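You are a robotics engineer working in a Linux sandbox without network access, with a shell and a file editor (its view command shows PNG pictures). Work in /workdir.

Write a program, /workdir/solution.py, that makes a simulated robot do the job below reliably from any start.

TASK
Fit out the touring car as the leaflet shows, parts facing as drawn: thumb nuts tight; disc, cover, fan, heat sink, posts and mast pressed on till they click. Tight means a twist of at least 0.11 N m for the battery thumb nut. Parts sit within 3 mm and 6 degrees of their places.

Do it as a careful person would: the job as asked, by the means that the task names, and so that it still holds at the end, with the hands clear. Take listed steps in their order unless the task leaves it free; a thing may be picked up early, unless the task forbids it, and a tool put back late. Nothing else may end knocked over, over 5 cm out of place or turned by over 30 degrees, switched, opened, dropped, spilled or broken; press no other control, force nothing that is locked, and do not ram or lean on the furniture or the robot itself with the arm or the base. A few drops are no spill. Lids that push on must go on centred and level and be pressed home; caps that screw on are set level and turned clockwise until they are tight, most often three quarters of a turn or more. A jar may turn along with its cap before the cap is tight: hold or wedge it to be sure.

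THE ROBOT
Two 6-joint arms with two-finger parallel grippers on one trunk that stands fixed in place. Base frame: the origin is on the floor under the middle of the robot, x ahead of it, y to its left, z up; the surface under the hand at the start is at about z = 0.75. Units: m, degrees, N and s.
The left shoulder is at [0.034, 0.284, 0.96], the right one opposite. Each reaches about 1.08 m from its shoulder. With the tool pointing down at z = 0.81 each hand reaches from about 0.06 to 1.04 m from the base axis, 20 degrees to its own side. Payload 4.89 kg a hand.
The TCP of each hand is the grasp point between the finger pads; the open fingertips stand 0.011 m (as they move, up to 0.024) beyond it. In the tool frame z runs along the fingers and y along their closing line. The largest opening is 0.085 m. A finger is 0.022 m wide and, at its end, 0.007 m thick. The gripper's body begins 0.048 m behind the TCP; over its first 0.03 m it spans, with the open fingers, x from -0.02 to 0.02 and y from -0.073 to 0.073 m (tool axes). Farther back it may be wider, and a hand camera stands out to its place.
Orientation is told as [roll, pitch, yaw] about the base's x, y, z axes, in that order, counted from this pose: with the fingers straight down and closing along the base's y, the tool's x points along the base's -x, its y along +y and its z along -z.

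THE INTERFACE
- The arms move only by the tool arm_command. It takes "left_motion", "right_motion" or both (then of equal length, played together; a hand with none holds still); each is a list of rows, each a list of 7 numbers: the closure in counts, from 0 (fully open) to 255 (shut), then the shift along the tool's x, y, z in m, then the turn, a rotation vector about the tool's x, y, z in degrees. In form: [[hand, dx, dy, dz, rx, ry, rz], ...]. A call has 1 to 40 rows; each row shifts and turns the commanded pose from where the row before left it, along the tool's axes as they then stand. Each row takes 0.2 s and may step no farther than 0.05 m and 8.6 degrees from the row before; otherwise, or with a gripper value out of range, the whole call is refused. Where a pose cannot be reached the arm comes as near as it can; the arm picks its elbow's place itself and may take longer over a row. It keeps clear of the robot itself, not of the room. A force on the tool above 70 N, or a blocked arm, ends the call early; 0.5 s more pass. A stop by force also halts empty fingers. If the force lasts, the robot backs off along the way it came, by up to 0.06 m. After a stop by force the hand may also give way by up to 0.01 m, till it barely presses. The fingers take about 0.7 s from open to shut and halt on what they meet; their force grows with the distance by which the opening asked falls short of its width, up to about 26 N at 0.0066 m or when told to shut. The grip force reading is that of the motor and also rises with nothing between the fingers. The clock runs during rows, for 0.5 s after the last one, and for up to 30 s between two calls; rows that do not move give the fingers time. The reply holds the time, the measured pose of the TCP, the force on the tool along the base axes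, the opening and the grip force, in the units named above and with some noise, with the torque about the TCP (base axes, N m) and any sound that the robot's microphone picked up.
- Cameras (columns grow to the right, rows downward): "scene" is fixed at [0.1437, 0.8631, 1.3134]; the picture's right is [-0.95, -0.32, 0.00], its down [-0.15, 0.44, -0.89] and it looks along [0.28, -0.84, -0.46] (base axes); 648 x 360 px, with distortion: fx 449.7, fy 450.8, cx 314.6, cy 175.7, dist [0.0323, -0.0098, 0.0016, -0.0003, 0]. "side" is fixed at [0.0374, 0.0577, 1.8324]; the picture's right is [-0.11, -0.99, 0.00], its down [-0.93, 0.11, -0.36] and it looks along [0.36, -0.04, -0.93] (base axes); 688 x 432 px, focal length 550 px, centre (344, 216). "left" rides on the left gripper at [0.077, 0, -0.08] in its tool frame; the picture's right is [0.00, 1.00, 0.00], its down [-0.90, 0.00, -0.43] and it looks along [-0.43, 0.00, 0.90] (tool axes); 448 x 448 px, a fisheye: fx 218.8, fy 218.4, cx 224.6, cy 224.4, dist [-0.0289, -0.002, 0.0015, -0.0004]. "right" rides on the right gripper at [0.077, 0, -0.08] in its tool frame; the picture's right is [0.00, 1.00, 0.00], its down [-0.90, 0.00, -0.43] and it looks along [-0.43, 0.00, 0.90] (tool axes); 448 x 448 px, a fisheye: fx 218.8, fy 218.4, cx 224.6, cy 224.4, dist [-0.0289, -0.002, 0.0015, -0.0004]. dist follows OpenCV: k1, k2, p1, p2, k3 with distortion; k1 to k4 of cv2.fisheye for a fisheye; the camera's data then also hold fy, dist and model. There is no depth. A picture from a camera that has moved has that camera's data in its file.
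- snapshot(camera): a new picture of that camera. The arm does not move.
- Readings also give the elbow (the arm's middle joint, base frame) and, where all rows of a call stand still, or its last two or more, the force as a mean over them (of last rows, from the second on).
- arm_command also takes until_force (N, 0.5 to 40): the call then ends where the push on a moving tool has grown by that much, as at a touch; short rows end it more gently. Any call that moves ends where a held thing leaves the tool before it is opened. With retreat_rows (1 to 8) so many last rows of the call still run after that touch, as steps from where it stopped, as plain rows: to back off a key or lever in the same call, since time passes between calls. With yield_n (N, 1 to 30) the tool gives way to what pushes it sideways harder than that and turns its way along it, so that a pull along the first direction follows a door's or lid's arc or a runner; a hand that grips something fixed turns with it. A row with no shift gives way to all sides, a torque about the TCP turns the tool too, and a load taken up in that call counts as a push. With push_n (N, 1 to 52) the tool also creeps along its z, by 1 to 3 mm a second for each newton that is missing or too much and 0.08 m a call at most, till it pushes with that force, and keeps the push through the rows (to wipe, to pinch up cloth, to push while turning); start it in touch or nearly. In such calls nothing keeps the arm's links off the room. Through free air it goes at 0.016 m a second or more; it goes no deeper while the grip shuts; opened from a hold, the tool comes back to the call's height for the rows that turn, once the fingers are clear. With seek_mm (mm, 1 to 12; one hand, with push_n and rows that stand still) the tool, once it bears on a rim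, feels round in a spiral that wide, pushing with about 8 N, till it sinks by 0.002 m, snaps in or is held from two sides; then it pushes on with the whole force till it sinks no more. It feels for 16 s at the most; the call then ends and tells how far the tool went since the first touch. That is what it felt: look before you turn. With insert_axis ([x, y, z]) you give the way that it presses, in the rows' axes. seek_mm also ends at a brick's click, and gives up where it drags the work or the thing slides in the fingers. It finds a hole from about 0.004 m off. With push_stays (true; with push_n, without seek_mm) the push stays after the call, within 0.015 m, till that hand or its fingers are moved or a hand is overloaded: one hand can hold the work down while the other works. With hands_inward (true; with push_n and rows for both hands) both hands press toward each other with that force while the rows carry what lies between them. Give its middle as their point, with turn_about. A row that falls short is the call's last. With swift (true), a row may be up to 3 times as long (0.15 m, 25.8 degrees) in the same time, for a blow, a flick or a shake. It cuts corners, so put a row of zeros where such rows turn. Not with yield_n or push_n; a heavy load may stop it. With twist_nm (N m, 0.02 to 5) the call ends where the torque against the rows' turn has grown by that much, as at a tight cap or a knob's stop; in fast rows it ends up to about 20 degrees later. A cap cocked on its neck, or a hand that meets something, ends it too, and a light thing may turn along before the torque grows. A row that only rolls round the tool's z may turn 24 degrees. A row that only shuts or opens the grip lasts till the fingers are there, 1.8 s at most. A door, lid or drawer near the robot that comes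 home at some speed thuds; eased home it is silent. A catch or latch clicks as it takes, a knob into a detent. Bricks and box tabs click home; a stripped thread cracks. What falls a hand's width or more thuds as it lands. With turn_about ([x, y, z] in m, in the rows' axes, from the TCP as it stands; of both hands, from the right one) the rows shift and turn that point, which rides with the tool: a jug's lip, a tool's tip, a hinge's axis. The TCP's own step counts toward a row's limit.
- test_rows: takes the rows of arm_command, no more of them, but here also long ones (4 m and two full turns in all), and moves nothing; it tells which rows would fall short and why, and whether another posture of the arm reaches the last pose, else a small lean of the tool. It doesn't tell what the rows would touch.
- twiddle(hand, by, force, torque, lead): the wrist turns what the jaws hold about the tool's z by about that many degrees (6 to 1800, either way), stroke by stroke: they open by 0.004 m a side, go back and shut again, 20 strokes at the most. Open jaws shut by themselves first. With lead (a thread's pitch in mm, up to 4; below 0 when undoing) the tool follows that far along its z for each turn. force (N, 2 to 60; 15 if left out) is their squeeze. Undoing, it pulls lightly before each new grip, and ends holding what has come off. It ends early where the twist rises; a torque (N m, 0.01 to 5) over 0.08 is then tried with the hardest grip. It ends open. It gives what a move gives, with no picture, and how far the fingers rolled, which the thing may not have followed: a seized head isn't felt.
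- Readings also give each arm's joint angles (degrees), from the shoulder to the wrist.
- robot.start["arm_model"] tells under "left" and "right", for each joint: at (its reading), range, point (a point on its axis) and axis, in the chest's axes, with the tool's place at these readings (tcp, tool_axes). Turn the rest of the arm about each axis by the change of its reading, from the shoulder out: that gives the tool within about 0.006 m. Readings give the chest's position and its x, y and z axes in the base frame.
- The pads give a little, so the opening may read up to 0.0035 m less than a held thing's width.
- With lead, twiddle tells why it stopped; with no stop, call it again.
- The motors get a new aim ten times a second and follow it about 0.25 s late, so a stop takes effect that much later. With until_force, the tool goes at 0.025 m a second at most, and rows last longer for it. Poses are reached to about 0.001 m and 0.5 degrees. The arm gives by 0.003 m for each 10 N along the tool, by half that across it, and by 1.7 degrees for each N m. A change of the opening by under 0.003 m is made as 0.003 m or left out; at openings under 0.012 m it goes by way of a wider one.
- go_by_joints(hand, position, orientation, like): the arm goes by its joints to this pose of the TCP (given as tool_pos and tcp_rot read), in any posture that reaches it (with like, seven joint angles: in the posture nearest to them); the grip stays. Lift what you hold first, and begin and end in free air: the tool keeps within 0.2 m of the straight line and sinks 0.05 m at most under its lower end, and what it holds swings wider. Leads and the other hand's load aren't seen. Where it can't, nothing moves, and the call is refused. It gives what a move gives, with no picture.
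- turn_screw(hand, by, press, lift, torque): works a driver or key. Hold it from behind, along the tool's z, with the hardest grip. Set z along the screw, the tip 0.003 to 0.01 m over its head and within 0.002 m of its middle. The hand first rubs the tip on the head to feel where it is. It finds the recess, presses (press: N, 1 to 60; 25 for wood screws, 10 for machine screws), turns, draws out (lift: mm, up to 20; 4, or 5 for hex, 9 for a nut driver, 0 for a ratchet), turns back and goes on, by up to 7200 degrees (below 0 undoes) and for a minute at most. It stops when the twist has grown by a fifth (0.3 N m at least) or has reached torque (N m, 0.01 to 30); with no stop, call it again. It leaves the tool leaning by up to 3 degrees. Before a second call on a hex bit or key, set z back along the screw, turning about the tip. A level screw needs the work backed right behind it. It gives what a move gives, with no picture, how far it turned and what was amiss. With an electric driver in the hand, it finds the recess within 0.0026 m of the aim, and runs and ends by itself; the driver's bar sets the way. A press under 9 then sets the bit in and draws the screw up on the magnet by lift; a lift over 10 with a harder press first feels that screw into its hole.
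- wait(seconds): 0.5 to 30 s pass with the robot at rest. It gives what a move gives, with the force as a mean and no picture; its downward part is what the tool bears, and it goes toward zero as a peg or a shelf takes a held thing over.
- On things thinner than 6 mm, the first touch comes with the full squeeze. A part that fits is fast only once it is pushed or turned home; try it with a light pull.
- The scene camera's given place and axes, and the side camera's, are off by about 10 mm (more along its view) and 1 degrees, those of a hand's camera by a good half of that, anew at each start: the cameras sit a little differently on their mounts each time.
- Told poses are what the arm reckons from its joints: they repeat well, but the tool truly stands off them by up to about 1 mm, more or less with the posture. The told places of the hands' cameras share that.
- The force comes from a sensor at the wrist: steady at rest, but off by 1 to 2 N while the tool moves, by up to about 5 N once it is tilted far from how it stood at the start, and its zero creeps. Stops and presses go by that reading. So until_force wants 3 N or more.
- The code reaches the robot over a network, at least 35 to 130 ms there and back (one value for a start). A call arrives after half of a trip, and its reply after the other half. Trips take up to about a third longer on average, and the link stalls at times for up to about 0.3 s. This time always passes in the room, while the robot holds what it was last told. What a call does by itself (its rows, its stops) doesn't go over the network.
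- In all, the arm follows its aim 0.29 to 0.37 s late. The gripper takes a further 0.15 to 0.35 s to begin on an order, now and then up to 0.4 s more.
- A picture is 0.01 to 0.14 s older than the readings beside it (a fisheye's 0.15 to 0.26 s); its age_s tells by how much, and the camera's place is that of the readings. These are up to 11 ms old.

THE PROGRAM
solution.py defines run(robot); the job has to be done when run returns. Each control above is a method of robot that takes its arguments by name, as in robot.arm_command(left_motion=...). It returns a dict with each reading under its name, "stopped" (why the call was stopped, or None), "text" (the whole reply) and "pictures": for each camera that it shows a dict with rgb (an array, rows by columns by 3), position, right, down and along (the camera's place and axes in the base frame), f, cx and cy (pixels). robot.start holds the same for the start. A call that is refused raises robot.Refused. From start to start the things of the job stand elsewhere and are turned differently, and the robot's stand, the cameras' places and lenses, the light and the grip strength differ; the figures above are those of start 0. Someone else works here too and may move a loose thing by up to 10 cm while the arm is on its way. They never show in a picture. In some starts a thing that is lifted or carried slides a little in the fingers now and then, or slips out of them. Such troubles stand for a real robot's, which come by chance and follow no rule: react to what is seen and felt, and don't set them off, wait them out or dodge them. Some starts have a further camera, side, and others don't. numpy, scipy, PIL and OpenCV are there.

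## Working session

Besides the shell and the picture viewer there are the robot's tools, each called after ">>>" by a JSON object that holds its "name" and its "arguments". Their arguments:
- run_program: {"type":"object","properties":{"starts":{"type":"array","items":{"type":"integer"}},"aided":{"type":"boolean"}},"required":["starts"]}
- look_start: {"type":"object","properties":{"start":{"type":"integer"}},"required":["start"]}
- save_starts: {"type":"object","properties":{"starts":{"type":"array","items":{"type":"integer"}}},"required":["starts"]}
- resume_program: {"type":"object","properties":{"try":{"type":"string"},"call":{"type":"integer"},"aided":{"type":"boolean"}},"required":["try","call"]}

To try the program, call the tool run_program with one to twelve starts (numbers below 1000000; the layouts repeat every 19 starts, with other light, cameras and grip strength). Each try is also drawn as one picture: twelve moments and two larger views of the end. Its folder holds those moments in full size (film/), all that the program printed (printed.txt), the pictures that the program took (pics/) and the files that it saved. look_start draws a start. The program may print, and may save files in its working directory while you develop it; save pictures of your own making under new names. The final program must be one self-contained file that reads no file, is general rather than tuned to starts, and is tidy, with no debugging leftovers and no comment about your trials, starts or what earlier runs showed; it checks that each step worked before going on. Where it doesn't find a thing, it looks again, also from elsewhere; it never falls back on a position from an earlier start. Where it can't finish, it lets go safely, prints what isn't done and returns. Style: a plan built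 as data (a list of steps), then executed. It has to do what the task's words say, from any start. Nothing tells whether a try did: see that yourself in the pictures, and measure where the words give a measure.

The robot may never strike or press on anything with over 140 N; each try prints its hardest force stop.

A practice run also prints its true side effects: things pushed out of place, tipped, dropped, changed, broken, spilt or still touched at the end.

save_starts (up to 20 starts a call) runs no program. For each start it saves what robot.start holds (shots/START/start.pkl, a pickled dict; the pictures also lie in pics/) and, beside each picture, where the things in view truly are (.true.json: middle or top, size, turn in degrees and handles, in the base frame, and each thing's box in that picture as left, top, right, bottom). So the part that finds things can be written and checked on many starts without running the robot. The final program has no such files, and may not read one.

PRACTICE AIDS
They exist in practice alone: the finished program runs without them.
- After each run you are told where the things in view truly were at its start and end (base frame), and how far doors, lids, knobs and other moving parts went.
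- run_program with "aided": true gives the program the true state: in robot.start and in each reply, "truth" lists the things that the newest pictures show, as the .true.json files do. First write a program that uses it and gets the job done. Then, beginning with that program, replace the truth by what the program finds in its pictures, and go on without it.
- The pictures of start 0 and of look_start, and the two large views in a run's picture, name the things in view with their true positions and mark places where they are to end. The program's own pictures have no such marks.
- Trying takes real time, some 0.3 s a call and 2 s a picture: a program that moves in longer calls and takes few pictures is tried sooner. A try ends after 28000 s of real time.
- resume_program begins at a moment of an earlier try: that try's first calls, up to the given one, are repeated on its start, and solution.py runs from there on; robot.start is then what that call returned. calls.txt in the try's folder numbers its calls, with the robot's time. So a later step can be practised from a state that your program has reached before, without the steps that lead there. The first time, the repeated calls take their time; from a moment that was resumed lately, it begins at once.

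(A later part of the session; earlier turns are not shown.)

View /workdir/tmp/sides1.png

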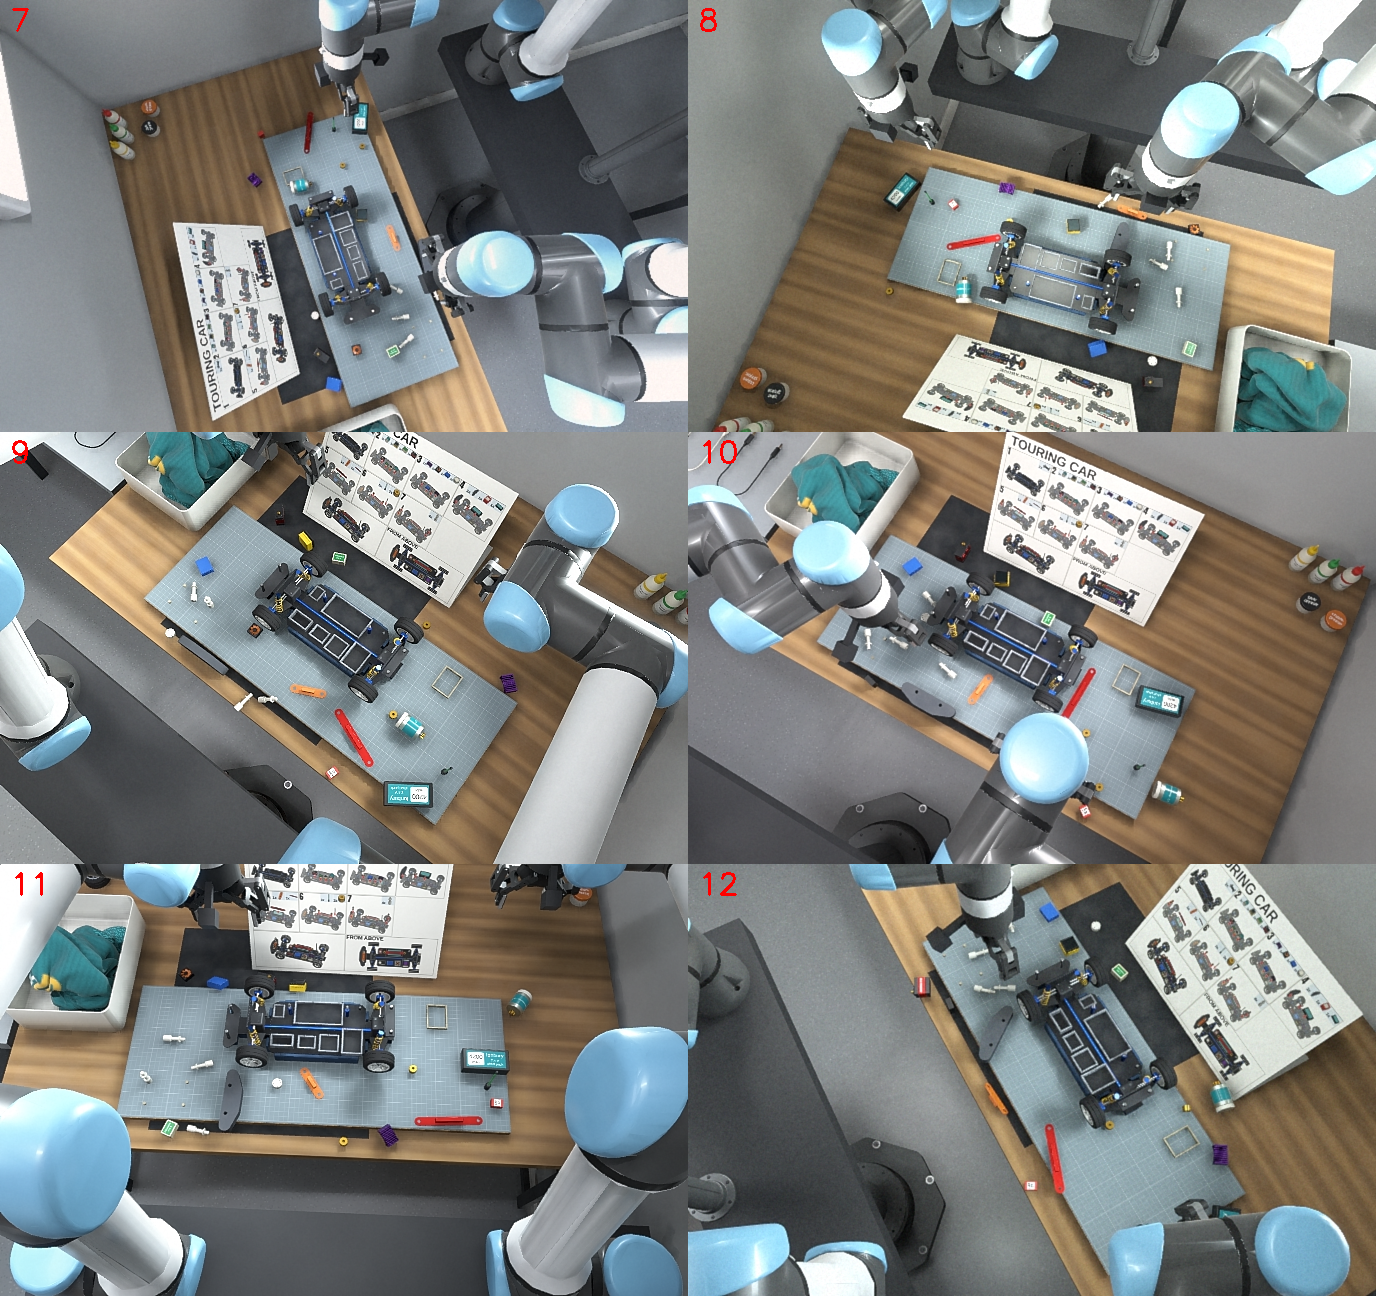

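View /workdir/tmp/sides2.png

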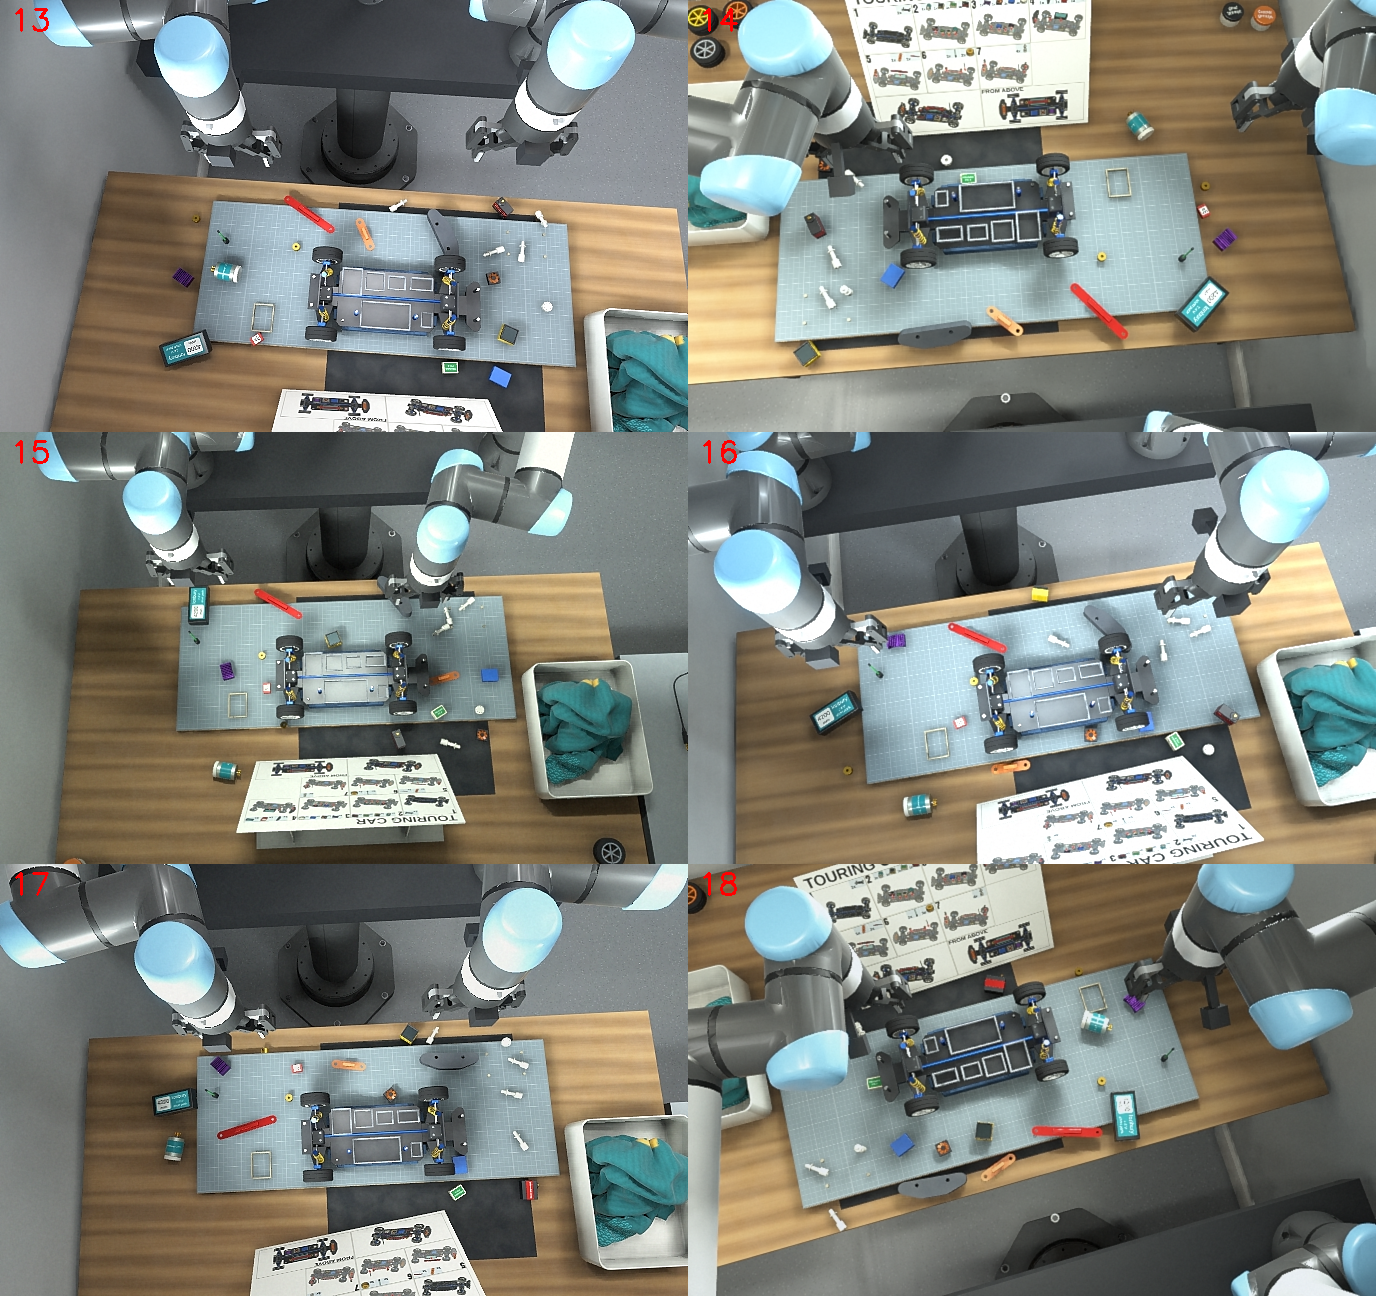

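```bash
cd /workdir; cat > dev/base1.py <<'EOF'
import numpy as np, cv2, pickle, time
from scipy.spatial.transform import Rotation as Rot
R0 = np.diag([-1., 1., -1.])
def rpy2R(r): return Rot.from_euler('xyz', r, degrees=True).as_matrix() @ R0
def Rz(a): return Rot.from_euler('z', a, degrees=True).as_matrix()
def Ry(a): return Rot.from_euler('y', a, degrees=True).as_matrix()
def Rx(a): return Rot.from_euler('x', a, degrees=True).as_matrix()
class Bot:
    def __init__(s, robot):
        s.r = robot; s.last = robot.start; s.g = {'left': 0, 'right': 0}; s.log = []
        s.cmd = {h: s.pose(h) for h in s.g}; s.yaw = {'left': 0, 'right': 0}
    def pose(s, h): return np.array(s.last[h + '_tool_pos']), rpy2R(s.last[h + '_tcp_rot'])
    def rows(s, h, way, step=0.045, ang=8.4):
        out = []; p0, Rs = s.cmd[h]
        for p, R in way:
            p = np.array(p, float)
            rv = Rot.from_matrix(Rs.T @ R).as_rotvec(degrees=True)
            n = int(max(1, np.ceil(np.linalg.norm(p - p0) / step), np.ceil(np.linalg.norm(rv) / ang)))
            for i in range(n):
                Ri = Rs @ Rot.from_rotvec(rv * i / n, degrees=True).as_matrix()
                out.append([s.g[h]] + list(map(float, Ri.T @ (p - p0) / n)) + list(map(float, rv / n)))
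            p0, Rs = p, R
        s.cmd[h] = (p0, Rs)
        return out
    def path(s, h, way, still=0, step=0.045, **k):
        rows = s.rows(h, way, step) + [[s.g[h]] + [0.] * 6] * still
        for i in range(0, len(rows), 40):
            s.last = s.r.arm_command(**{h + '_motion': rows[i:i + 40]}, **k)
            if s.last['stopped']:
                print('STOP', s.last['stopped']); s.cmd[h] = s.pose(h); break
        return s.last
    def move(s, h, p, R, **k): return s.path(h, [(p, R)], **k)
    def grip(s, h, g, n=3):
        s.g[h] = g; s.last = s.r.arm_command(**{h + '_motion': [[g] + [0.] * 6] * n}); return s.last
    def err(s, h):
        p, R = s.pose(h); pc, Rc = s.cmd[h]
        return np.round((p - pc) * 1000, 1), np.round(Rot.from_matrix(R @ Rc.T).as_rotvec(degrees=True), 2)
    def snap(s, c, tag=''):
        r = s.r.snapshot(camera=c); r = {**s.last, **r}; r['tag'] = tag; r.pop('arm_model', None)
        s.log.append(r)
        return r['pictures'][c]
    def look(s, h, target, dist, yaw, tilt, roll=0, safe=None, tag='', still=2):
        """camera at dist from target, target 12 deg above the optical axis"""
        R = Rz(yaw) @ Ry(-tilt) @ Rx(roll) @ R0
        a = np.radians(14); d = R @ np.array([-np.sin(a), 0, np.cos(a)])
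        p = np.array(target) - dist * d - R @ np.array([0.077, 0, -0.08])
        way = []; p0, Rc = s.cmd[h]; y0 = s.yaw[h]
        if safe:
            way.append(([p0[0], p0[1], max(p0[2], safe)], Rc))
        if abs(yaw - y0) > 100:
            way.append(([(p0[0] + p[0]) / 2, (p0[1] + p[1]) / 2, max(p0[2], p[2], safe or 0)], Rz((yaw + y0) / 2) @ R0))
        if safe:
            way.append(([p[0], p[1], max(p[2], safe)], R))
        way.append((p, R)); s.yaw[h] = yaw
        s.path(h, way, still=still)
        e = s.err(h)
        if np.abs(e[0]).max() > 3: print(tag, 'short', e); s.cmd[h] = s.pose(h)
        return s.snap(h, tag)
EOF
cat dev/base1.py > solution.py; cat >> solution.py <<'EOF'
def run(robot):
    b = Bot(robot); t0=time.time()
    T={t['name']:t for t in robot.start['truth']}
    b.move('right',[0.5,-0.5,1.05],R0)
    for h,sg in (('left',1),('right',-1)):
        for k in range(3):
            b.move(h,[0.5+0.05*k,sg*0.25+0.04*k,0.95],Rz(20*k)@R0); print(b.last['t'],b.err(h))
            for j in range(2): b.grip(h,0,1); print('   ',b.last['t'],b.err(h))
        b.move(h,[0.52,sg*0.26,0.86],R0,still=2)
        for g in (0,100,170,215,255,0):
            b.grip(h,g,2); print(g,b.last['t'],b.last[h+'_width'],b.last[h+'_finger_force']); b.grip(h,g,2);print('  ',b.last['t'],b.last[h+'_width']); b.snap(h,'finger')
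        b.move(h,[0.52,sg*0.26,1.0],R0)
        c=np.array([0.55,0.0,0.80])
        for yaw,tilt,roll,d in ((0,0,0,0.25),(0,-30,0,0.25),(0,20,0,0.27),(0,-10,25,0.25),(0,-10,-25,0.25),(60,0,0,0.25),(120,0,0,0.25),(120,-20,0,0.25),(-60,0,0,0.25),(-120,0,0,0.25),(-120,-20,0,0.25)):
            b.look(h,c,d,yaw,tilt,roll,tag='calib')
        for y in (sg*0.2,sg*0.13,sg*0.06,0):
            for yaw,tilt in ((0,-10),(90*sg,-10),(-90*sg,-10)):
                b.look(h,[0.56,y,0.82],0.17,yaw,tilt,tag='car')
        b.path(h,[([0.5,sg*0.2,1.05],R0),([0.5,sg*0.5,1.05],R0)]); b.yaw[h]=0
        print(h,time.time()-t0,b.last['t'])
    pickle.dump(b.log,open('log.pkl','wb'))
EOF
```

```text
(no output)
```

>>> {"name": "run_program", "arguments": {"starts": [0,11], "aided": true}}

```text
start 0: the program ran to its end; ended at 224 s after 153 calls; force stops 0; side effects: none; picture: runs/006_start0/film.png
truly, at the start (base frame, m): car servo middle [0.689, 0.243, 0.77], turned -32.0 degrees; car receiver middle [0.327, 0.227, 0.767], turned -120.0 degrees; car speed controller middle [0.476, 0.236, 0.776], turned 165.0 degrees; car motor middle [0.356, -0.333, 0.784], turned 85.0 degrees; race battery middle [0.308, -0.175, 0.77], turned 81.0 degrees; battery strap middle [0.383, -0.1, 0.772], turned -90.0 degrees; foam bumper middle [0.644, 0.064, 0.775], turned 176.0 degrees; bumper plate middle [0.37, 0.078, 0.772], turned 65.0 degrees; lap transponder middle [0.386, -0.204, 0.772], turned 82.0 degrees; servo disc middle [0.495, 0.366, 0.77], turned -45.0 degrees; receiver cover middle [0.64, 0.322, 0.772], turned 32.0 degrees; cooling fan middle [0.634, 0.21, 0.771], turned 129.0 degrees; motor heat sink middle [0.68, -0.313, 0.758], turned 4.0 degrees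; battery thumb nut middle [0.428, -0.17, 0.771], turned -119.0 degrees; battery thumb nut middle [0.558, -0.216, 0.771], turned -80.0 degrees; body shell post middle [0.449, 0.379, 0.773], turned -12.0 degrees
truly, at the end (base frame, m): car servo middle [0.689, 0.243, 0.77], turned -32.0 degrees; car receiver middle [0.327, 0.227, 0.767], turned -120.0 degrees; car speed controller middle [0.476, 0.236, 0.776], turned 165.0 degrees; car motor middle [0.356, -0.333, 0.784], turned 85.0 degrees; race battery middle [0.308, -0.175, 0.77], turned 81.0 degrees; battery strap middle [0.383, -0.1, 0.772], turned -90.0 degrees; foam bumper middle [0.644, 0.064, 0.775], turned 176.0 degrees; bumper plate middle [0.37, 0.078, 0.772], turned 65.0 degrees; lap transponder middle [0.386, -0.204, 0.772], turned 82.0 degrees; servo disc middle [0.495, 0.366, 0.77], turned -45.0 degrees; receiver cover middle [0.64, 0.322, 0.772], turned 32.0 degrees; cooling fan middle [0.634, 0.21, 0.771], turned 129.0 degrees; motor heat sink middle [0.68, -0.313, 0.758], turned 4.0 degrees; battery thumb nut middle [0.428, -0.17, 0.771], turned -119.0 degrees; battery thumb nut middle [0.558, -0.216, 0.771], turned -80.0 degrees; body shell post middle [0.449, 0.379, 0.773], turned -12.0 degrees
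2.9 (array([-0.4, -0.1,  0.1]), array([-0.1, -0.1, -0. ]))
    3.8 (array([-0.3, -0.3,  0.3]), array([ 0. , -0.1,  0. ]))
    4.7 (array([-0.3, -0.3,  0.3]), array([ 0. , -0.1,  0. ]))
5.9 (array([-0.3,  0. ,  0.4]), array([-0.2 ,  0.25, -0.1 ]))
    6.8 (array([-0.4, -0.2,  0.3]), array([-0.13,  0.06, -0.2 ]))
    7.6 (array([-0.4, -0.2,  0.3]), array([-0.16,  0.15, -0.2 ]))
9.0 (array([-0.1, -0.4,  0. ]), array([-0.22, -0.05,  0.1 ]))
    9.9 (array([-0.1, -0.4, -0.1]), array([-0.22, -0.05,  0.2 ]))
    10.7 (array([-0.2, -0.4, -0.1]), array([-0.22, -0.05,  0.2 ]))
0 13.8 0.0851 0.1
   14.9 0.0851
100 16.6 0.0524 0.1
   17.7 0.0524
170 19.2 0.0283 0.0
   20.3 0.0283
215 22.1 0.0132 0.1
   23.1 0.0132
255 24.6 0.0 19.9
   25.7 0.0
0 27.7 0.0851 0.1
   28.7 0.0851
left 159.7716453075409 112.8
114.6 (array([-0.3,  0.5, -0.5]), array([-0.3,  0.1,  0. ]))
    115.5 (array([ 0. ,  0.2, -0.2]), array([0., 0., 0.]))
    116.3 (array([ 0. ,  0.2, -0.2]), array([0. , 0. , 0.1]))
117.6 (array([-0.2,  0.7,  0.1]), array([-0.28, -0.1 , -0.  ]))
    118.5 (array([0. , 0.1, 0. ]), array([-0.15, -0.16, -0.2 ]))
    119.3 (array([0. , 0.1, 0. ]), array([-0.15, -0.16, -0.2 ]))
120.6 (array([ 0.1,  0.4, -0.2]), array([ 0.09,  0.21, -0.2 ]))
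    121.4 (array([ 0.4,  0.1, -0.3]), array([ 0.29,  0.12, -0.3 ]))
    122.3 (array([ 0.4,  0.1, -0.3]), array([ 0.29,  0.12, -0.3 ]))
0 125.4 0.0851 0.1
   126.5 0.0851
100 128.2 0.0521 0.0
   129.3 0.0521
170 130.8 0.028 0.1
   131.9 0.028
215 133.4 0.0132 0.1
   134.5 0.0132
255 136.0 0.0 19.5
   137.1 0.0
0 139.0 0.0851 0.1
   140.1 0.0851
right 311.50691175460815 224.1

start 11: the program ran to its end; ended at 236 s after 153 calls; force stops 0; side effects: none; picture: runs/006_start11/film.png
truly, at the start (base frame, m): car servo middle [0.671, 0.2, 0.77], turned 78.0 degrees; car receiver middle [0.321, 0.363, 0.758], turned -20.0 degrees; car speed controller middle [0.662, 0.128, 0.769], turned -91.0 degrees; car motor middle [0.635, -0.36, 0.768], turned 55.0 degrees; race battery middle [0.489, -0.276, 0.778], turned -91.0 degrees; battery strap middle [0.359, -0.199, 0.772], turned -87.0 degrees; foam bumper middle [0.381, 0.24, 0.775], turned 88.0 degrees; bumper plate middle [0.429, 0.082, 0.772], turned -56.0 degrees; lap transponder middle [0.399, -0.297, 0.772], turned -4.0 degrees; servo disc middle [0.424, 0.153, 0.77], turned 55.0 degrees; receiver cover middle [0.661, 0.308, 0.767], turned 69.0 degrees; cooling fan middle [0.688, 0.385, 0.755], turned 137.0 degrees; motor heat sink middle [0.324, -0.077, 0.766], turned 37.0 degrees; battery thumb nut middle [0.468, -0.127, 0.771], turned -115.0 degrees; battery thumb nut middle [0.31, 0.011, 0.755], turned -88.0 degrees; body shell post middle [0.457, 0.313, 0.773], turned 18.0 degrees
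truly, at the end (base frame, m): car servo middle [0.671, 0.2, 0.77], turned 78.0 degrees; car receiver middle [0.321, 0.363, 0.758], turned -20.0 degrees; car speed controller middle [0.662, 0.128, 0.769], turned -90.0 degrees; car motor middle [0.635, -0.36, 0.768], turned 55.0 degrees; race battery middle [0.489, -0.276, 0.778], turned -91.0 degrees; battery strap middle [0.359, -0.199, 0.772], turned -87.0 degrees; foam bumper middle [0.381, 0.24, 0.775], turned 88.0 degrees; bumper plate middle [0.429, 0.082, 0.772], turned -56.0 degrees; lap transponder middle [0.399, -0.297, 0.772], turned -4.0 degrees; servo disc middle [0.424, 0.153, 0.77], turned 55.0 degrees; receiver cover middle [0.661, 0.308, 0.767], turned 69.0 degrees; cooling fan middle [0.688, 0.385, 0.755], turned 137.0 degrees; motor heat sink middle [0.324, -0.077, 0.766], turned 37.0 degrees; battery thumb nut middle [0.468, -0.127, 0.771], turned -115.0 degrees; battery thumb nut middle [0.31, 0.011, 0.755], turned -88.0 degrees; body shell post middle [0.457, 0.313, 0.773], turned 18.0 degrees
STOP stopped in row 7 (right hand): the arm was blocked; the commanded pose is now the measured one
3.5 (array([-0.4,  0.2, -0.1]), array([-0.2,  0.1,  0.1]))
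    4.5 (array([-0.4,  0. , -0.1]), array([-0.1,  0.1,  0.1]))
    5.5 (array([-0.4,  0. ,  0. ]), array([-0.1,  0.1,  0.1]))
6.8 (array([-0.4,  0.3, -0.3]), array([-0.19, -0.07, -0.1 ]))
    7.8 (array([-0.4,  0.2, -0.3]), array([-0.19, -0.07, -0.1 ]))
    8.7 (array([-0.5,  0.3, -0.3]), array([-0.19, -0.07, -0.1 ]))
10.1 (array([-0.3,  0. , -0.7]), array([-0.28,  0.02, -0.1 ]))
    11.1 (array([-0.5,  0. , -0.7]), array([-0.22, -0.05, -0.2 ]))
    12.0 (array([-0.5,  0. , -0.7]), array([-0.22, -0.05, -0.2 ]))
0 15.3 0.0856 0.0
   16.5 0.0856
100 18.3 0.0524 0.0
   19.5 0.0524
170 21.4 0.0283 0.0
   22.5 0.0283
215 24.1 0.0131 0.0
   25.3 0.0131
255 26.8 0.0 17.2
   27.9 0.0
0 30.2 0.0851 0.1
   31.3 0.0851
left 184.21521472930908 118.4
120.1 (array([-0.2, -1.1, -0.4]), array([-0.4, -0. ,  0.1]))
    121.1 (array([-0.1, -1.2, -0.4]), array([-0.1, -0. ,  0.1]))
    122.1 (array([-0.1, -1.2, -0.4]), array([-0.2, -0. ,  0.2]))
123.4 (array([-0.2, -0.9, -0.7]), array([-0.48,  0.15, -0.2 ]))
    124.4 (array([-0.3, -1. , -0.9]), array([-0.38,  0.18,  0.3 ]))
    125.3 (array([-0.3, -1. , -0.9]), array([-0.38,  0.18,  0.3 ]))
126.7 (array([-0.2, -0.7, -0.8]), array([-0.14,  0.01, -0.1 ]))
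    127.7 (array([-0.3, -0.6, -0.9]), array([-0.08, -0.06, -0.1 ]))
    128.6 (array([-0.3, -0.6, -0.9]), array([-0.08, -0.06, -0.1 ]))
0 131.9 0.0851 0.0
   133.1 0.0851
100 135.0 0.052 0.0
   136.1 0.052
170 137.8 0.0281 0.1
   138.9 0.0281
215 140.8 0.0131 0.1
   141.9 0.0131
255 143.6 0.0 18.2
   144.8 0.0
0 146.8 0.0849 0.0
   147.9 0.0849
STOP stopped in row 18 (right hand): the arm was blocked (forearm on something outside); the commanded pose is now the measured one
right 339.92555928230286 235.5
```

```bash
cd /workdir; ls runs
```

```text
002_start5
003_start0
004_start0
005_start0
006_start0
006_start11
```

```bash
cd /workdir; cat > dev/calib_sift.py <<'EOF'
"""dev only: hand-eye calibration from matched features"""
import sys; sys.path.insert(0,'/workdir/dev')
import numpy as np, cv2, pickle
from scipy.spatial.transform import Rotation as Rot
from scipy.optimize import least_squares
from base1 import rpy2R
def rays(pic,uv):
    x=(uv[:,0]-pic['cx'])/pic['f']; y=(uv[:,1]-pic['cy'])/pic['fy']; td=np.hypot(x,y)+1e-12; th=td.copy(); k=pic['dist']
    for _ in range(8):
        t2=th*th; th=td/(1+t2*(k[0]+t2*(k[1]+t2*(k[2]+t2*k[3]))))
    return np.stack([np.sin(th)*x/td,np.sin(th)*y/td,np.cos(th)],1)
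def camR(p): return np.stack([p['right'],p['down'],p['along']],1)
def calib(P,verbose=True):
    sift=cv2.SIFT_create(3000,3,0.01,10,1.6,enable_precise_upscale=True); F=[]
    mask=np.zeros((448,448),np.uint8); cv2.circle(mask,(224,224),210,255,-1); mask[250:,:160]=0; mask[250:,290:]=0; mask[340:]=0
    for p in P:
        k,d=sift.detectAndCompute(cv2.cvtColor(p['rgb'],cv2.COLOR_RGB2GRAY),mask)
        F.append((rays(p,np.array([a.pt for a in k])),d))
    bf=cv2.BFMatcher(); I=[];J=[];A=[];B=[]
    for i in range(len(P)):
        for j in range(i):
            if np.linalg.norm(np.array(P[i]['position'])-P[j]['position'])<0.03: continue
            for m,n in bf.knnMatch(F[i][1],F[j][1],k=2):
                if m.distance<0.7*n.distance: I.append(i);J.append(j);A.append(F[i][0][m.queryIdx]);B.append(F[j][0][m.trainIdx])
    I,J,A,B=map(np.array,(I,J,A,B)); Rs=np.array([camR(p) for p in P]); ps=np.array([p['position'] for p in P])
    def res(x):
        R=Rs@Rot.from_rotvec(x[3:6]).as_matrix(); c=ps+Rs@x[:3]
        a=np.einsum('nij,nj->ni',R[I],A); b=np.einsum('nij,nj->ni',R[J],B); t=c[I]-c[J]; t/=np.linalg.norm(t,axis=1)[:,None]
        e=(np.cross(a,b)*t).sum(1)/np.sqrt((np.cross(a,t)**2).sum(1)+(np.cross(b,t)**2).sum(1))
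        return e*219
    x=np.zeros(6)
    for s in (5,2,0.7,0.4):
        r=least_squares(res,x,loss='cauchy',f_scale=s,x_scale=1e-3); x=r.x
    e=res(x); g=np.abs(e)<1.2
    cov=np.linalg.inv(r.jac.T@r.jac)*e[g].var()
    if verbose: print(len(e),g.sum(),'rms',e[g].std().round(2),'t mm',(x[:3]*1000).round(2),'r deg',np.degrees(x[3:]).round(2),'sd',(np.sqrt(np.diag(cov))*[1e3,1e3,1e3,57,57,57]).round(3))
    return x
def apply(p,x):
    q=dict(p); R=camR(p); q['position']=np.array(p['position'])+R@x[:3]; R=R@Rot.from_rotvec(x[3:6]).as_matrix()
    q['right'],q['down'],q['along']=R.T; return q
if __name__=='__main__':
    for d in sys.argv[1:]:
        L=pickle.load(open(d+'/log.pkl','rb')); out={}
        for h in ('left','right'):
            P=[l['pictures'][h] for l in L if h in l['pictures'] and l['tag'] in('calib','car')]
            out[h]=calib(P); calib(P[:11]); 
            l=[l for l in L if h in l['pictures']]
            Rc=np.array([rpy2R(a[h+'_tcp_rot']).T@camR(a['pictures'][h]) for a in l]); tc=np.array([rpy2R(a[h+'_tcp_rot']).T@(a['pictures'][h]['position']-np.array(a[h+'_tool_pos'])) for a in l])
            print(Rc.mean(0).round(4).tolist(),Rc.std(0).max(),tc.mean(0).round(5),tc.std(0).round(5))
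        pickle.dump(out,open(d+'/calib.pkl','wb'))
EOF
python3 dev/calib_sift.py runs/006_start0 runs/006_start11
python3 -c "
import pickle,cv2,numpy as np
L=pickle.load(open('runs/006_start0/log.pkl','rb'))
ims=[cv2.resize(l['pictures']['left']['rgb'][150:,:,::-1],None,fx=1.8,fy=1.8,interpolation=cv2.INTER_CUBIC) for l in L[:5]]
g=lambda i:(255*(i/255.)**0.6).astype(np.uint8)
cv2.imwrite('tmp/a.png',g(np.vstack([np.hstack(ims[0:2]),np.hstack([ims[2],ims[4]])])))
"
```

```text
15450 10246 rms 0.37 t mm [-5.13 -6.89 -2.98] r deg [0.33 0.   0.37] sd [0.038 0.049 0.11  0.008 0.007 0.01 ]
5466 3780 rms 0.37 t mm [-4.76 -6.54 -5.19] r deg [ 0.33 -0.12  0.7 ] sd [0.088 0.429 2.463 0.013 0.014 0.028]
[[-0.0011, -0.9026, -0.4304], [1.0, -0.001, -0.0004], [-0.0, -0.4304, 0.9026]] 0.0006301881537394995 [ 7.682e-02 -7.000e-05 -7.842e-02] [0.0003  0.00019 0.00014]
16637 11159 rms 0.37 t mm [-1.03  4.97  2.44] r deg [-0.39  0.42  0.63] sd [0.036 0.048 0.117 0.007 0.007 0.008]
5894 4082 rms 0.37 t mm [-0.94  4.61  4.13] r deg [-0.39  0.34  0.93] sd [0.06  0.513 2.279 0.012 0.012 0.025]
[[-0.0011, -0.9027, -0.4303], [1.0, -0.0011, -0.0003], [-0.0002, -0.4303, 0.9027]] 0.0005734789678671502 [ 0.07663  0.0003  -0.07877] [0.00052 0.00048 0.00017]
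15479 11067 rms 0.39 t mm [-4.75  0.7   3.41] r deg [-0.85  0.33 -0.5 ] sd [0.042 0.05  0.121 0.008 0.008 0.009]
5320 3988 rms 0.36 t mm [-4.46 -2.03 16.7 ] r deg [-0.86  0.45 -0.94] sd [0.081 0.48  2.286 0.013 0.015 0.028]
[[0.0001, -0.9024, -0.4308], [1.0, 0.0003, -0.0004], [0.0005, -0.4308, 0.9024]] 0.0015423874840871845 [ 7.679e-02 -9.000e-05 -7.877e-02] [0.00029 0.00019 0.00015]
16065 10722 rms 0.36 t mm [ 3.02 -0.03  3.62] r deg [-0.52 -0.37 -0.4 ] sd [0.041 0.044 0.112 0.007 0.008 0.009]
5657 3984 rms 0.36 t mm [ 3.24 -0.29  4.94] r deg [-0.51 -0.43 -0.29] sd [0.072 0.452 2.186 0.009 0.013 0.026]
[[0.0003, -0.9024, -0.4309], [1.0, 0.0004, -0.0002], [0.0004, -0.4309, 0.9024]] 0.0013461490283087315 [ 0.07667  0.00022 -0.07895] [0.00044 0.00033 0.00019]
```

View /workdir/tmp/a.png

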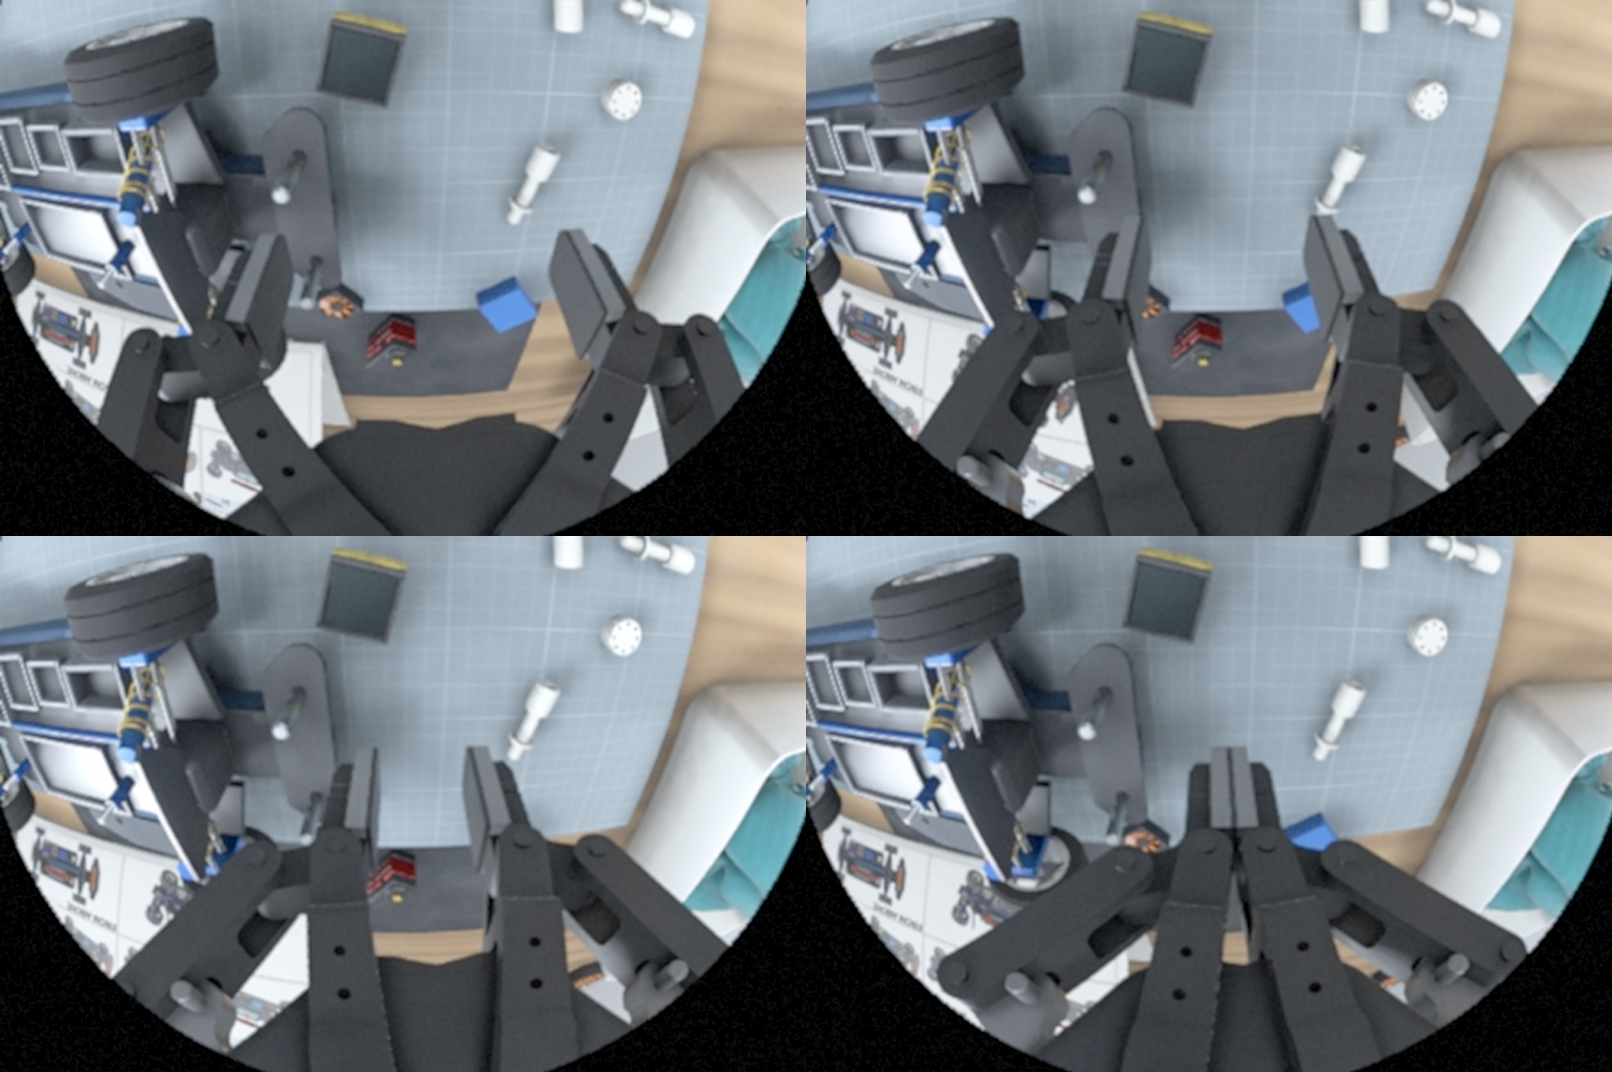

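```bash
cd /workdir; cat > tmp/t.py <<'EOF'
import sys; sys.path.insert(0,'/workdir/dev')
from calib_sift import *
np.set_printoptions(suppress=True,linewidth=150)
L=pickle.load(open('runs/006_start0/log.pkl','rb'))
h='right'
for a in [l for l in L if h in l['pictures']][3:20]:
    p=a['pictures'][h]; R=rpy2R(a[h+'_tcp_rot'])
    Rc=np.array([[0,-0.9026,-0.4305],[1,0,0],[0,-0.4305,0.9026]]); Rc=Rot.from_matrix(Rc).as_matrix()
    R2=camR(p)@Rc.T
    print(a[h+'_tcp_rot'],a[h+'_width'],(1000*R.T@(p['position']-np.array(a[h+'_tool_pos']))).round(1),(1000*R2.T@(p['position']-np.array(a[h+'_tool_pos']))).round(1),Rot.from_matrix(R.T@R2).as_rotvec(degrees=True).round(2),p['age_s'])
for s in range(6):
    d=pickle.load(open(f'shots/{s}/start.pkl','rb'))
    for h in ('left','right'):
        p=d['pictures'][h]; R=rpy2R(d[h+'_tcp_rot']); print(s,(1000*R.T@(p['position']-np.array(d[h+'_tool_pos']))).round(1),p['f'],p['cx'],p['cy'],p['dist'],p['rgb'].shape)
EOF
python3 tmp/t.py
```

```text
[0.2, -0.1, 0.0] 0.0132 [ 76.5   0.8 -78.7] [ 76.5   0.7 -78.7] [0.   0.01 0.08] 0.222
[0.2, -0.1, 0.0] 0.0 [ 76.5   0.8 -78.7] [ 76.5   0.7 -78.7] [0.   0.01 0.08] 0.214
[0.2, -0.1, 0.0] 0.0851 [ 76.5   0.8 -78.7] [ 76.5   0.7 -78.7] [0.01 0.01 0.08] 0.238
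[0.0, 0.1, 0.0] 0.0851 [ 76.7   0.7 -78.9] [ 76.8   0.6 -78.8] [-0.    0.07  0.09] 0.226
[0.1, 30.0, 0.2] 0.0851 [ 76.1   0.4 -78.8] [ 76.2   0.5 -78.8] [-0.07  0.04  0.06] 0.227
[0.1, -19.8, 0.0] 0.0851 [ 77.    0.6 -78.6] [ 77.1   0.5 -78.5] [0.04 0.08 0.08] 0.226
[24.8, 9.9, -0.1] 0.0851 [ 76.7   0.2 -78.6] [ 76.6   0.  -78.6] [-0.   -0.05  0.09] 0.216
[-24.9, 10.1, -0.2] 0.0851 [ 76.4   1.1 -79.1] [ 76.4   1.  -79.1] [-0.    0.01  0.05] 0.215
[0.0, 0.1, 60.1] 0.0851 [ 76.1   0.1 -78.8] [ 76.2  -0.  -78.7] [-0.02  0.03  0.13] 0.214
[0.0, 0.1, 119.9] 0.0851 [ 76.6  -0.8 -78.7] [ 76.6  -0.8 -78.7] [-0.06 -0.01  0.06] 0.212
[-0.1, 20.2, 119.9] 0.0851 [ 76.3  -0.4 -78.9] [ 76.2  -0.4 -79. ] [-0.06 -0.03  0.09] 0.213
[0.0, -0.2, -59.9] 0.0851 [ 77.6   0.4 -78.9] [ 77.6   0.2 -78.9] [0.05 0.02 0.09] 0.236
[0.0, -0.2, -120.2] 0.0851 [ 77.5  -0.4 -78.7] [ 77.5  -0.4 -78.7] [-0.   -0.01  0.01] 0.234
[-0.1, 20.2, -120.1] 0.0851 [ 77.3  -0.1 -78.4] [ 77.2  -0.2 -78.5] [-0.02 -0.05  0.07] 0.225
[-0.1, 10.0, -0.2] 0.0851 [ 76.5   0.7 -78.8] [ 76.5   0.7 -78.7] [-0.03  0.06  0.05] 0.228
[0.0, 9.9, -89.9] 0.0851 [ 77.4   0.3 -78.7] [ 77.3   0.3 -78.7] [-0.02 -0.03  0.05] 0.225
[0.0, 9.9, 89.9] 0.0851 [ 75.8  -0.2 -78.8] [ 75.8  -0.3 -78.8] [-0.07  0.04  0.12] 0.214
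0 [ 76.9  -0.1 -78.2] 218.8 224.6 224.4 [-0.0289 -0.002   0.0015 -0.0004] (448, 448, 3)
0 [ 76.5   0.5 -78.8] 218.8 224.6 224.4 [-0.0289 -0.002   0.0015 -0.0004] (448, 448, 3)
1 [ 76.6   0.3 -79.1] 218.8 224.6 224.4 [-0.0289 -0.002   0.0015 -0.0004] (448, 448, 3)
1 [ 77.6  -0.4 -79. ] 218.8 224.6 224.4 [-0.0289 -0.002   0.0015 -0.0004] (448, 448, 3)
2 [ 77.   -0.2 -78.4] 218.8 224.6 224.4 [-0.0289 -0.002   0.0015 -0.0004] (448, 448, 3)
2 [ 76.2  -0.1 -78.9] 218.8 224.6 224.4 [-0.0289 -0.002   0.0015 -0.0004] (448, 448, 3)
3 [ 76.9  -0.2 -78.9] 218.8 224.6 224.4 [-0.0289 -0.002   0.0015 -0.0004] (448, 448, 3)
3 [ 77.7  -0.  -78.9] 218.8 224.6 224.4 [-0.0289 -0.002   0.0015 -0.0004] (448, 448, 3)
4 [ 77.1   0.1 -79.1] 218.8 224.6 224.4 [-0.0289 -0.002   0.0015 -0.0004] (448, 448, 3)
4 [ 76.8   0.5 -79.1] 218.8 224.6 224.4 [-0.0289 -0.002   0.0015 -0.0004] (448, 448, 3)
5 [ 77.   -0.1 -78.8] 218.8 224.6 224.4 [-0.0289 -0.002   0.0015 -0.0004] (448, 448, 3)
5 [ 76.5   0.6 -79.2] 218.8 224.6 224.4 [-0.0289 -0.002   0.0015 -0.0004] (448, 448, 3)
```

```bash
cd /workdir; cat > tmp/t.py <<'EOF'
import sys; sys.path.insert(0,'/workdir/dev')
from calib_sift import *
import calib_sift
np.set_printoptions(suppress=True,linewidth=150)
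def matches(P):
    sift=cv2.SIFT_create(3000,3,0.01,10,1.6,enable_precise_upscale=True); F=[]
    mask=np.zeros((448,448),np.uint8); cv2.circle(mask,(224,224),210,255,-1); mask[250:,:160]=0; mask[250:,290:]=0; mask[340:]=0
    for p in P:
        k,d=sift.detectAndCompute(cv2.cvtColor(p['rgb'],cv2.COLOR_RGB2GRAY),mask)
        F.append((rays(p,np.array([a.pt for a in k])),d))
    bf=cv2.BFMatcher(); I=[];J=[];A=[];B=[]
    for i in range(len(P)):
        for j in range(i):
            if np.linalg.norm(np.array(P[i]['position'])-P[j]['position'])<0.03: continue
            for m,n in bf.knnMatch(F[i][1],F[j][1],k=2):
                if m.distance<0.7*n.distance: I.append(i);J.append(j);A.append(F[i][0][m.queryIdx]);B.append(F[j][0][m.trainIdx])
    return list(map(np.array,(I,J,A,B)))
for d in ('runs/006_start0','runs/006_start11'):
  L=pickle.load(open(d+'/log.pkl','rb')); C=pickle.load(open(d+'/calib.pkl','rb'))
  for h in ('left','right'):
    l=[a for a in L if h in a['pictures'] and a['tag']!='finger']; P=[a['pictures'][h] for a in l]
    I,J,A,B=matches(P); Rs=np.array([camR(p) for p in P]); ps=np.array([p['position'] for p in P])
    Rc=Rot.from_matrix(np.array([[0,-0.9026,-0.4305],[1,0,0],[0,-0.4305,0.9026]])).as_matrix()
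    ps2=np.array([a[h+'_tool_pos'] for a in l])+Rs@Rc.T@np.array([0.0769,0,-0.0788])
    def res(x):
        R=Rs@Rot.from_rotvec(x[3:6]).as_matrix(); c=ps+Rs@x[:3]+x[6]*1000*(ps2-ps)
        a=np.einsum('nij,nj->ni',R[I],A); b=np.einsum('nij,nj->ni',R[J],B); t=c[I]-c[J]; t/=np.linalg.norm(t,axis=1)[:,None]
        return 219*(np.cross(a,b)*t).sum(1)/np.sqrt((np.cross(a,t)**2).sum(1)+(np.cross(b,t)**2).sum(1))
    r=least_squares(res,np.r_[C[h],0],loss='cauchy',f_scale=0.4,x_scale=1e-3); print(d,h,(r.x*1000).round(2)); print(((ps2-ps)*1000).round(1)[::4].tolist())
    x0=r.x.copy(); x0[6]=0; g=np.abs(res(r.x))<1.5; I,J,A,B=I[g],J[g],A[g],B[g]; n=len(P)
    def res2(x):
        D=x[6:].reshape(n,6)
        R=Rot.from_rotvec(D[:,3:]).as_matrix()@Rs@Rot.from_rotvec(x[3:6]).as_matrix(); c=ps+Rs@x[:3]+D[:,:3]
        a=np.einsum('nij,nj->ni',R[I],A); b=np.einsum('nij,nj->ni',R[J],B); t=c[I]-c[J]; t/=np.linalg.norm(t,axis=1)[:,None]
        return np.r_[219*(np.cross(a,b)*t).sum(1)/np.sqrt((np.cross(a,t)**2).sum(1)+(np.cross(b,t)**2).sum(1)),(D/[.001,.001,.001,.002,.002,.002]).ravel()]
    r=least_squares(res2,np.r_[x0[:6],np.zeros(6*n)],x_scale=1e-3,max_nfev=5); D=r.x[6:].reshape(n,6)
    print('rms',res(x0).std(),r.fun[:len(I)].std(),(r.x[:6]*1000).round(2),'per-view sd',(D.std(0)*1000).round(2))
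EOF
python3 tmp/t.py
```

```text
runs/006_start0 left [-5.22 -6.58 -3.72  5.77  0.19  6.65  0.64]
[[0.3, -0.0, 0.4], [-0.2, -0.2, 0.6], [0.0, 0.2, 0.1], [0.3, 0.1, 0.4], [0.2, 0.2, 0.4], [0.0, 0.1, 0.4]]
rms 0.4212565918916201 0.3893268734494263 [-5.15 -6.8  -3.58  5.57 -0.17  7.4 ] per-view sd [0.19 0.28 0.15 0.66 0.55 0.65]
runs/006_start0 right [-1.09  5.23  1.81 -6.7   7.24 11.3   0.54]
[[-0.1, -0.6, 0.0], [-0.4, -1.0, 0.2], [0.2, -0.8, -0.0], [-0.3, -0.4, 0.0], [-0.4, -0.8, 0.1], [-0.3, -0.3, -0.1]]
rms 0.41515649332179866 0.38734378423200155 [-0.92  5.03  2.25 -6.58  6.61 12.13] per-view sd [0.21 0.18 0.17 0.63 0.68 0.68]
runs/006_start11 left [ -4.71   1.15   2.4  -15.02   5.82  -8.69   1.07]
[[-0.1, 0.3, 0.1], [-0.3, 0.0, -0.2], [0.1, 0.3, -0.1], [-0.4, 0.0, 0.2], [-0.3, 0.3, -0.0], [-0.5, 0.4, -0.0]]
rms 0.44461739409852047 0.39290903355087325 [ -4.56   0.42   4.37 -15.17   5.21  -9.55] per-view sd [0.2  0.18 0.22 0.51 0.61 0.75]
runs/006_start11 right [ 3.1   0.21  3.03 -9.26 -6.69 -6.72  0.7 ]
[[-0.7, -0.3, -0.3], [-0.4, -0.7, -0.2], [-0.3, -0.3, -0.3], [-0.7, -0.2, -0.3], [-0.5, -0.7, 0.1], [-0.5, -0.7, -0.3]]
rms 0.4090543778234946 0.37320224102700467 [ 3.18  0.11  2.86 -9.41 -6.94 -7.03] per-view sd [0.22 0.18 0.16 0.58 0.72 0.62]
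```

```bash
cd /workdir
cat dev/base1.py > solution.py; cat >> solution.py <<'EOF'
def free(target,dist,yaw,tilt):
    R = Rz(yaw) @ Ry(-tilt) @ R0
    a = np.radians(14); d = R @ np.array([-np.sin(a), 0, np.cos(a)])
    p = np.array(target) - dist * d - R @ np.array([0.077, 0, -0.08])
    S=[((0,y,z),0.014) for y in (-0.047,0.047) for z in (0,-0.02)]+[((0,y,-0.05),0.022) for y in (-0.055,0,0.055)]+[((0.077,0,-0.09),0.027)]+[((0,0,z),0.05) for z in (-0.1,-0.14,-0.18)]+[((0,0,-0.25),0.065)]
    for c,r in S:
        q=p+R@np.array(c)
        if q[2]-r<0.785: return False
        for lo,hi in (((0.46,-0.15,0),(0.68,0.23,0.875)),((0.5,0.47,0),(0.9,0.8,0.89)),((0.42,-0.36,0),(0.47,-0.31,0.87))):
            if np.linalg.norm(q-np.clip(q,lo,hi))<r+0.004: return False
        if -0.26<q[1]<0.26 and q[2]<1.08 and (q-[0.71,0,0.75])@np.array([-0.87,0,0.5])<r+0.01: return False
    return True
def run(robot):
    b = Bot(robot); t0=time.time()
    T=[(t['name'],t['centre']) for t in robot.start['truth']]+[('mast',[0.445,-0.335,0.78]),('posts',[0.42,0.33,0.773]),('cradle',[0.59,-0.23,0.77])]
    T+=[('car',[0.47,y,0.80]) for y in (-0.1,0.03,0.16)]+[('car',[0.57,0.23,0.81]),('car',[0.57,-0.16,0.82])]
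    b.move('right',[0.5,-0.4,1.05],R0)
    for h,sg in (('left',1),('right',-1)):
        for n,c in sorted(T,key=lambda t:(t[0]=='car',t[1][1])):
            if (c[1]>0)!=(h=='left'): continue
            views=[(0.125,0,0),(0.09,0,35),(0.09,75,35),(0.1,135,25),(0.09,-75,35),(0.1,-135,25)]
            if n=='car': views=[(0.14,0,45),(0.14,-90*sg,45),(0.14,-45*sg,45)]
            for d,yaw,tilt in views:
                ok=[x for x in (d,d+0.015,d+0.03,d+0.05) if free(c,x,yaw,tilt)]
                if not ok or (h=='right' and c[1]<-0.25 and yaw>60): continue
                b.look(h,c,ok[0],yaw,tilt,safe=0.92,tag=n,still=1)
        p=b.cmd[h][0]
        b.path(h,[([p[0],p[1],1.0],b.cmd[h][1]),([0.5,sg*0.2,1.05],R0),([0.5,sg*0.4,1.05],R0)]); b.yaw[h]=0
        print(h,time.time()-t0,b.last['t'],len(b.log))
    pickle.dump(b.log,open('log.pkl','wb'))
EOF
```

```text
(no output)
```

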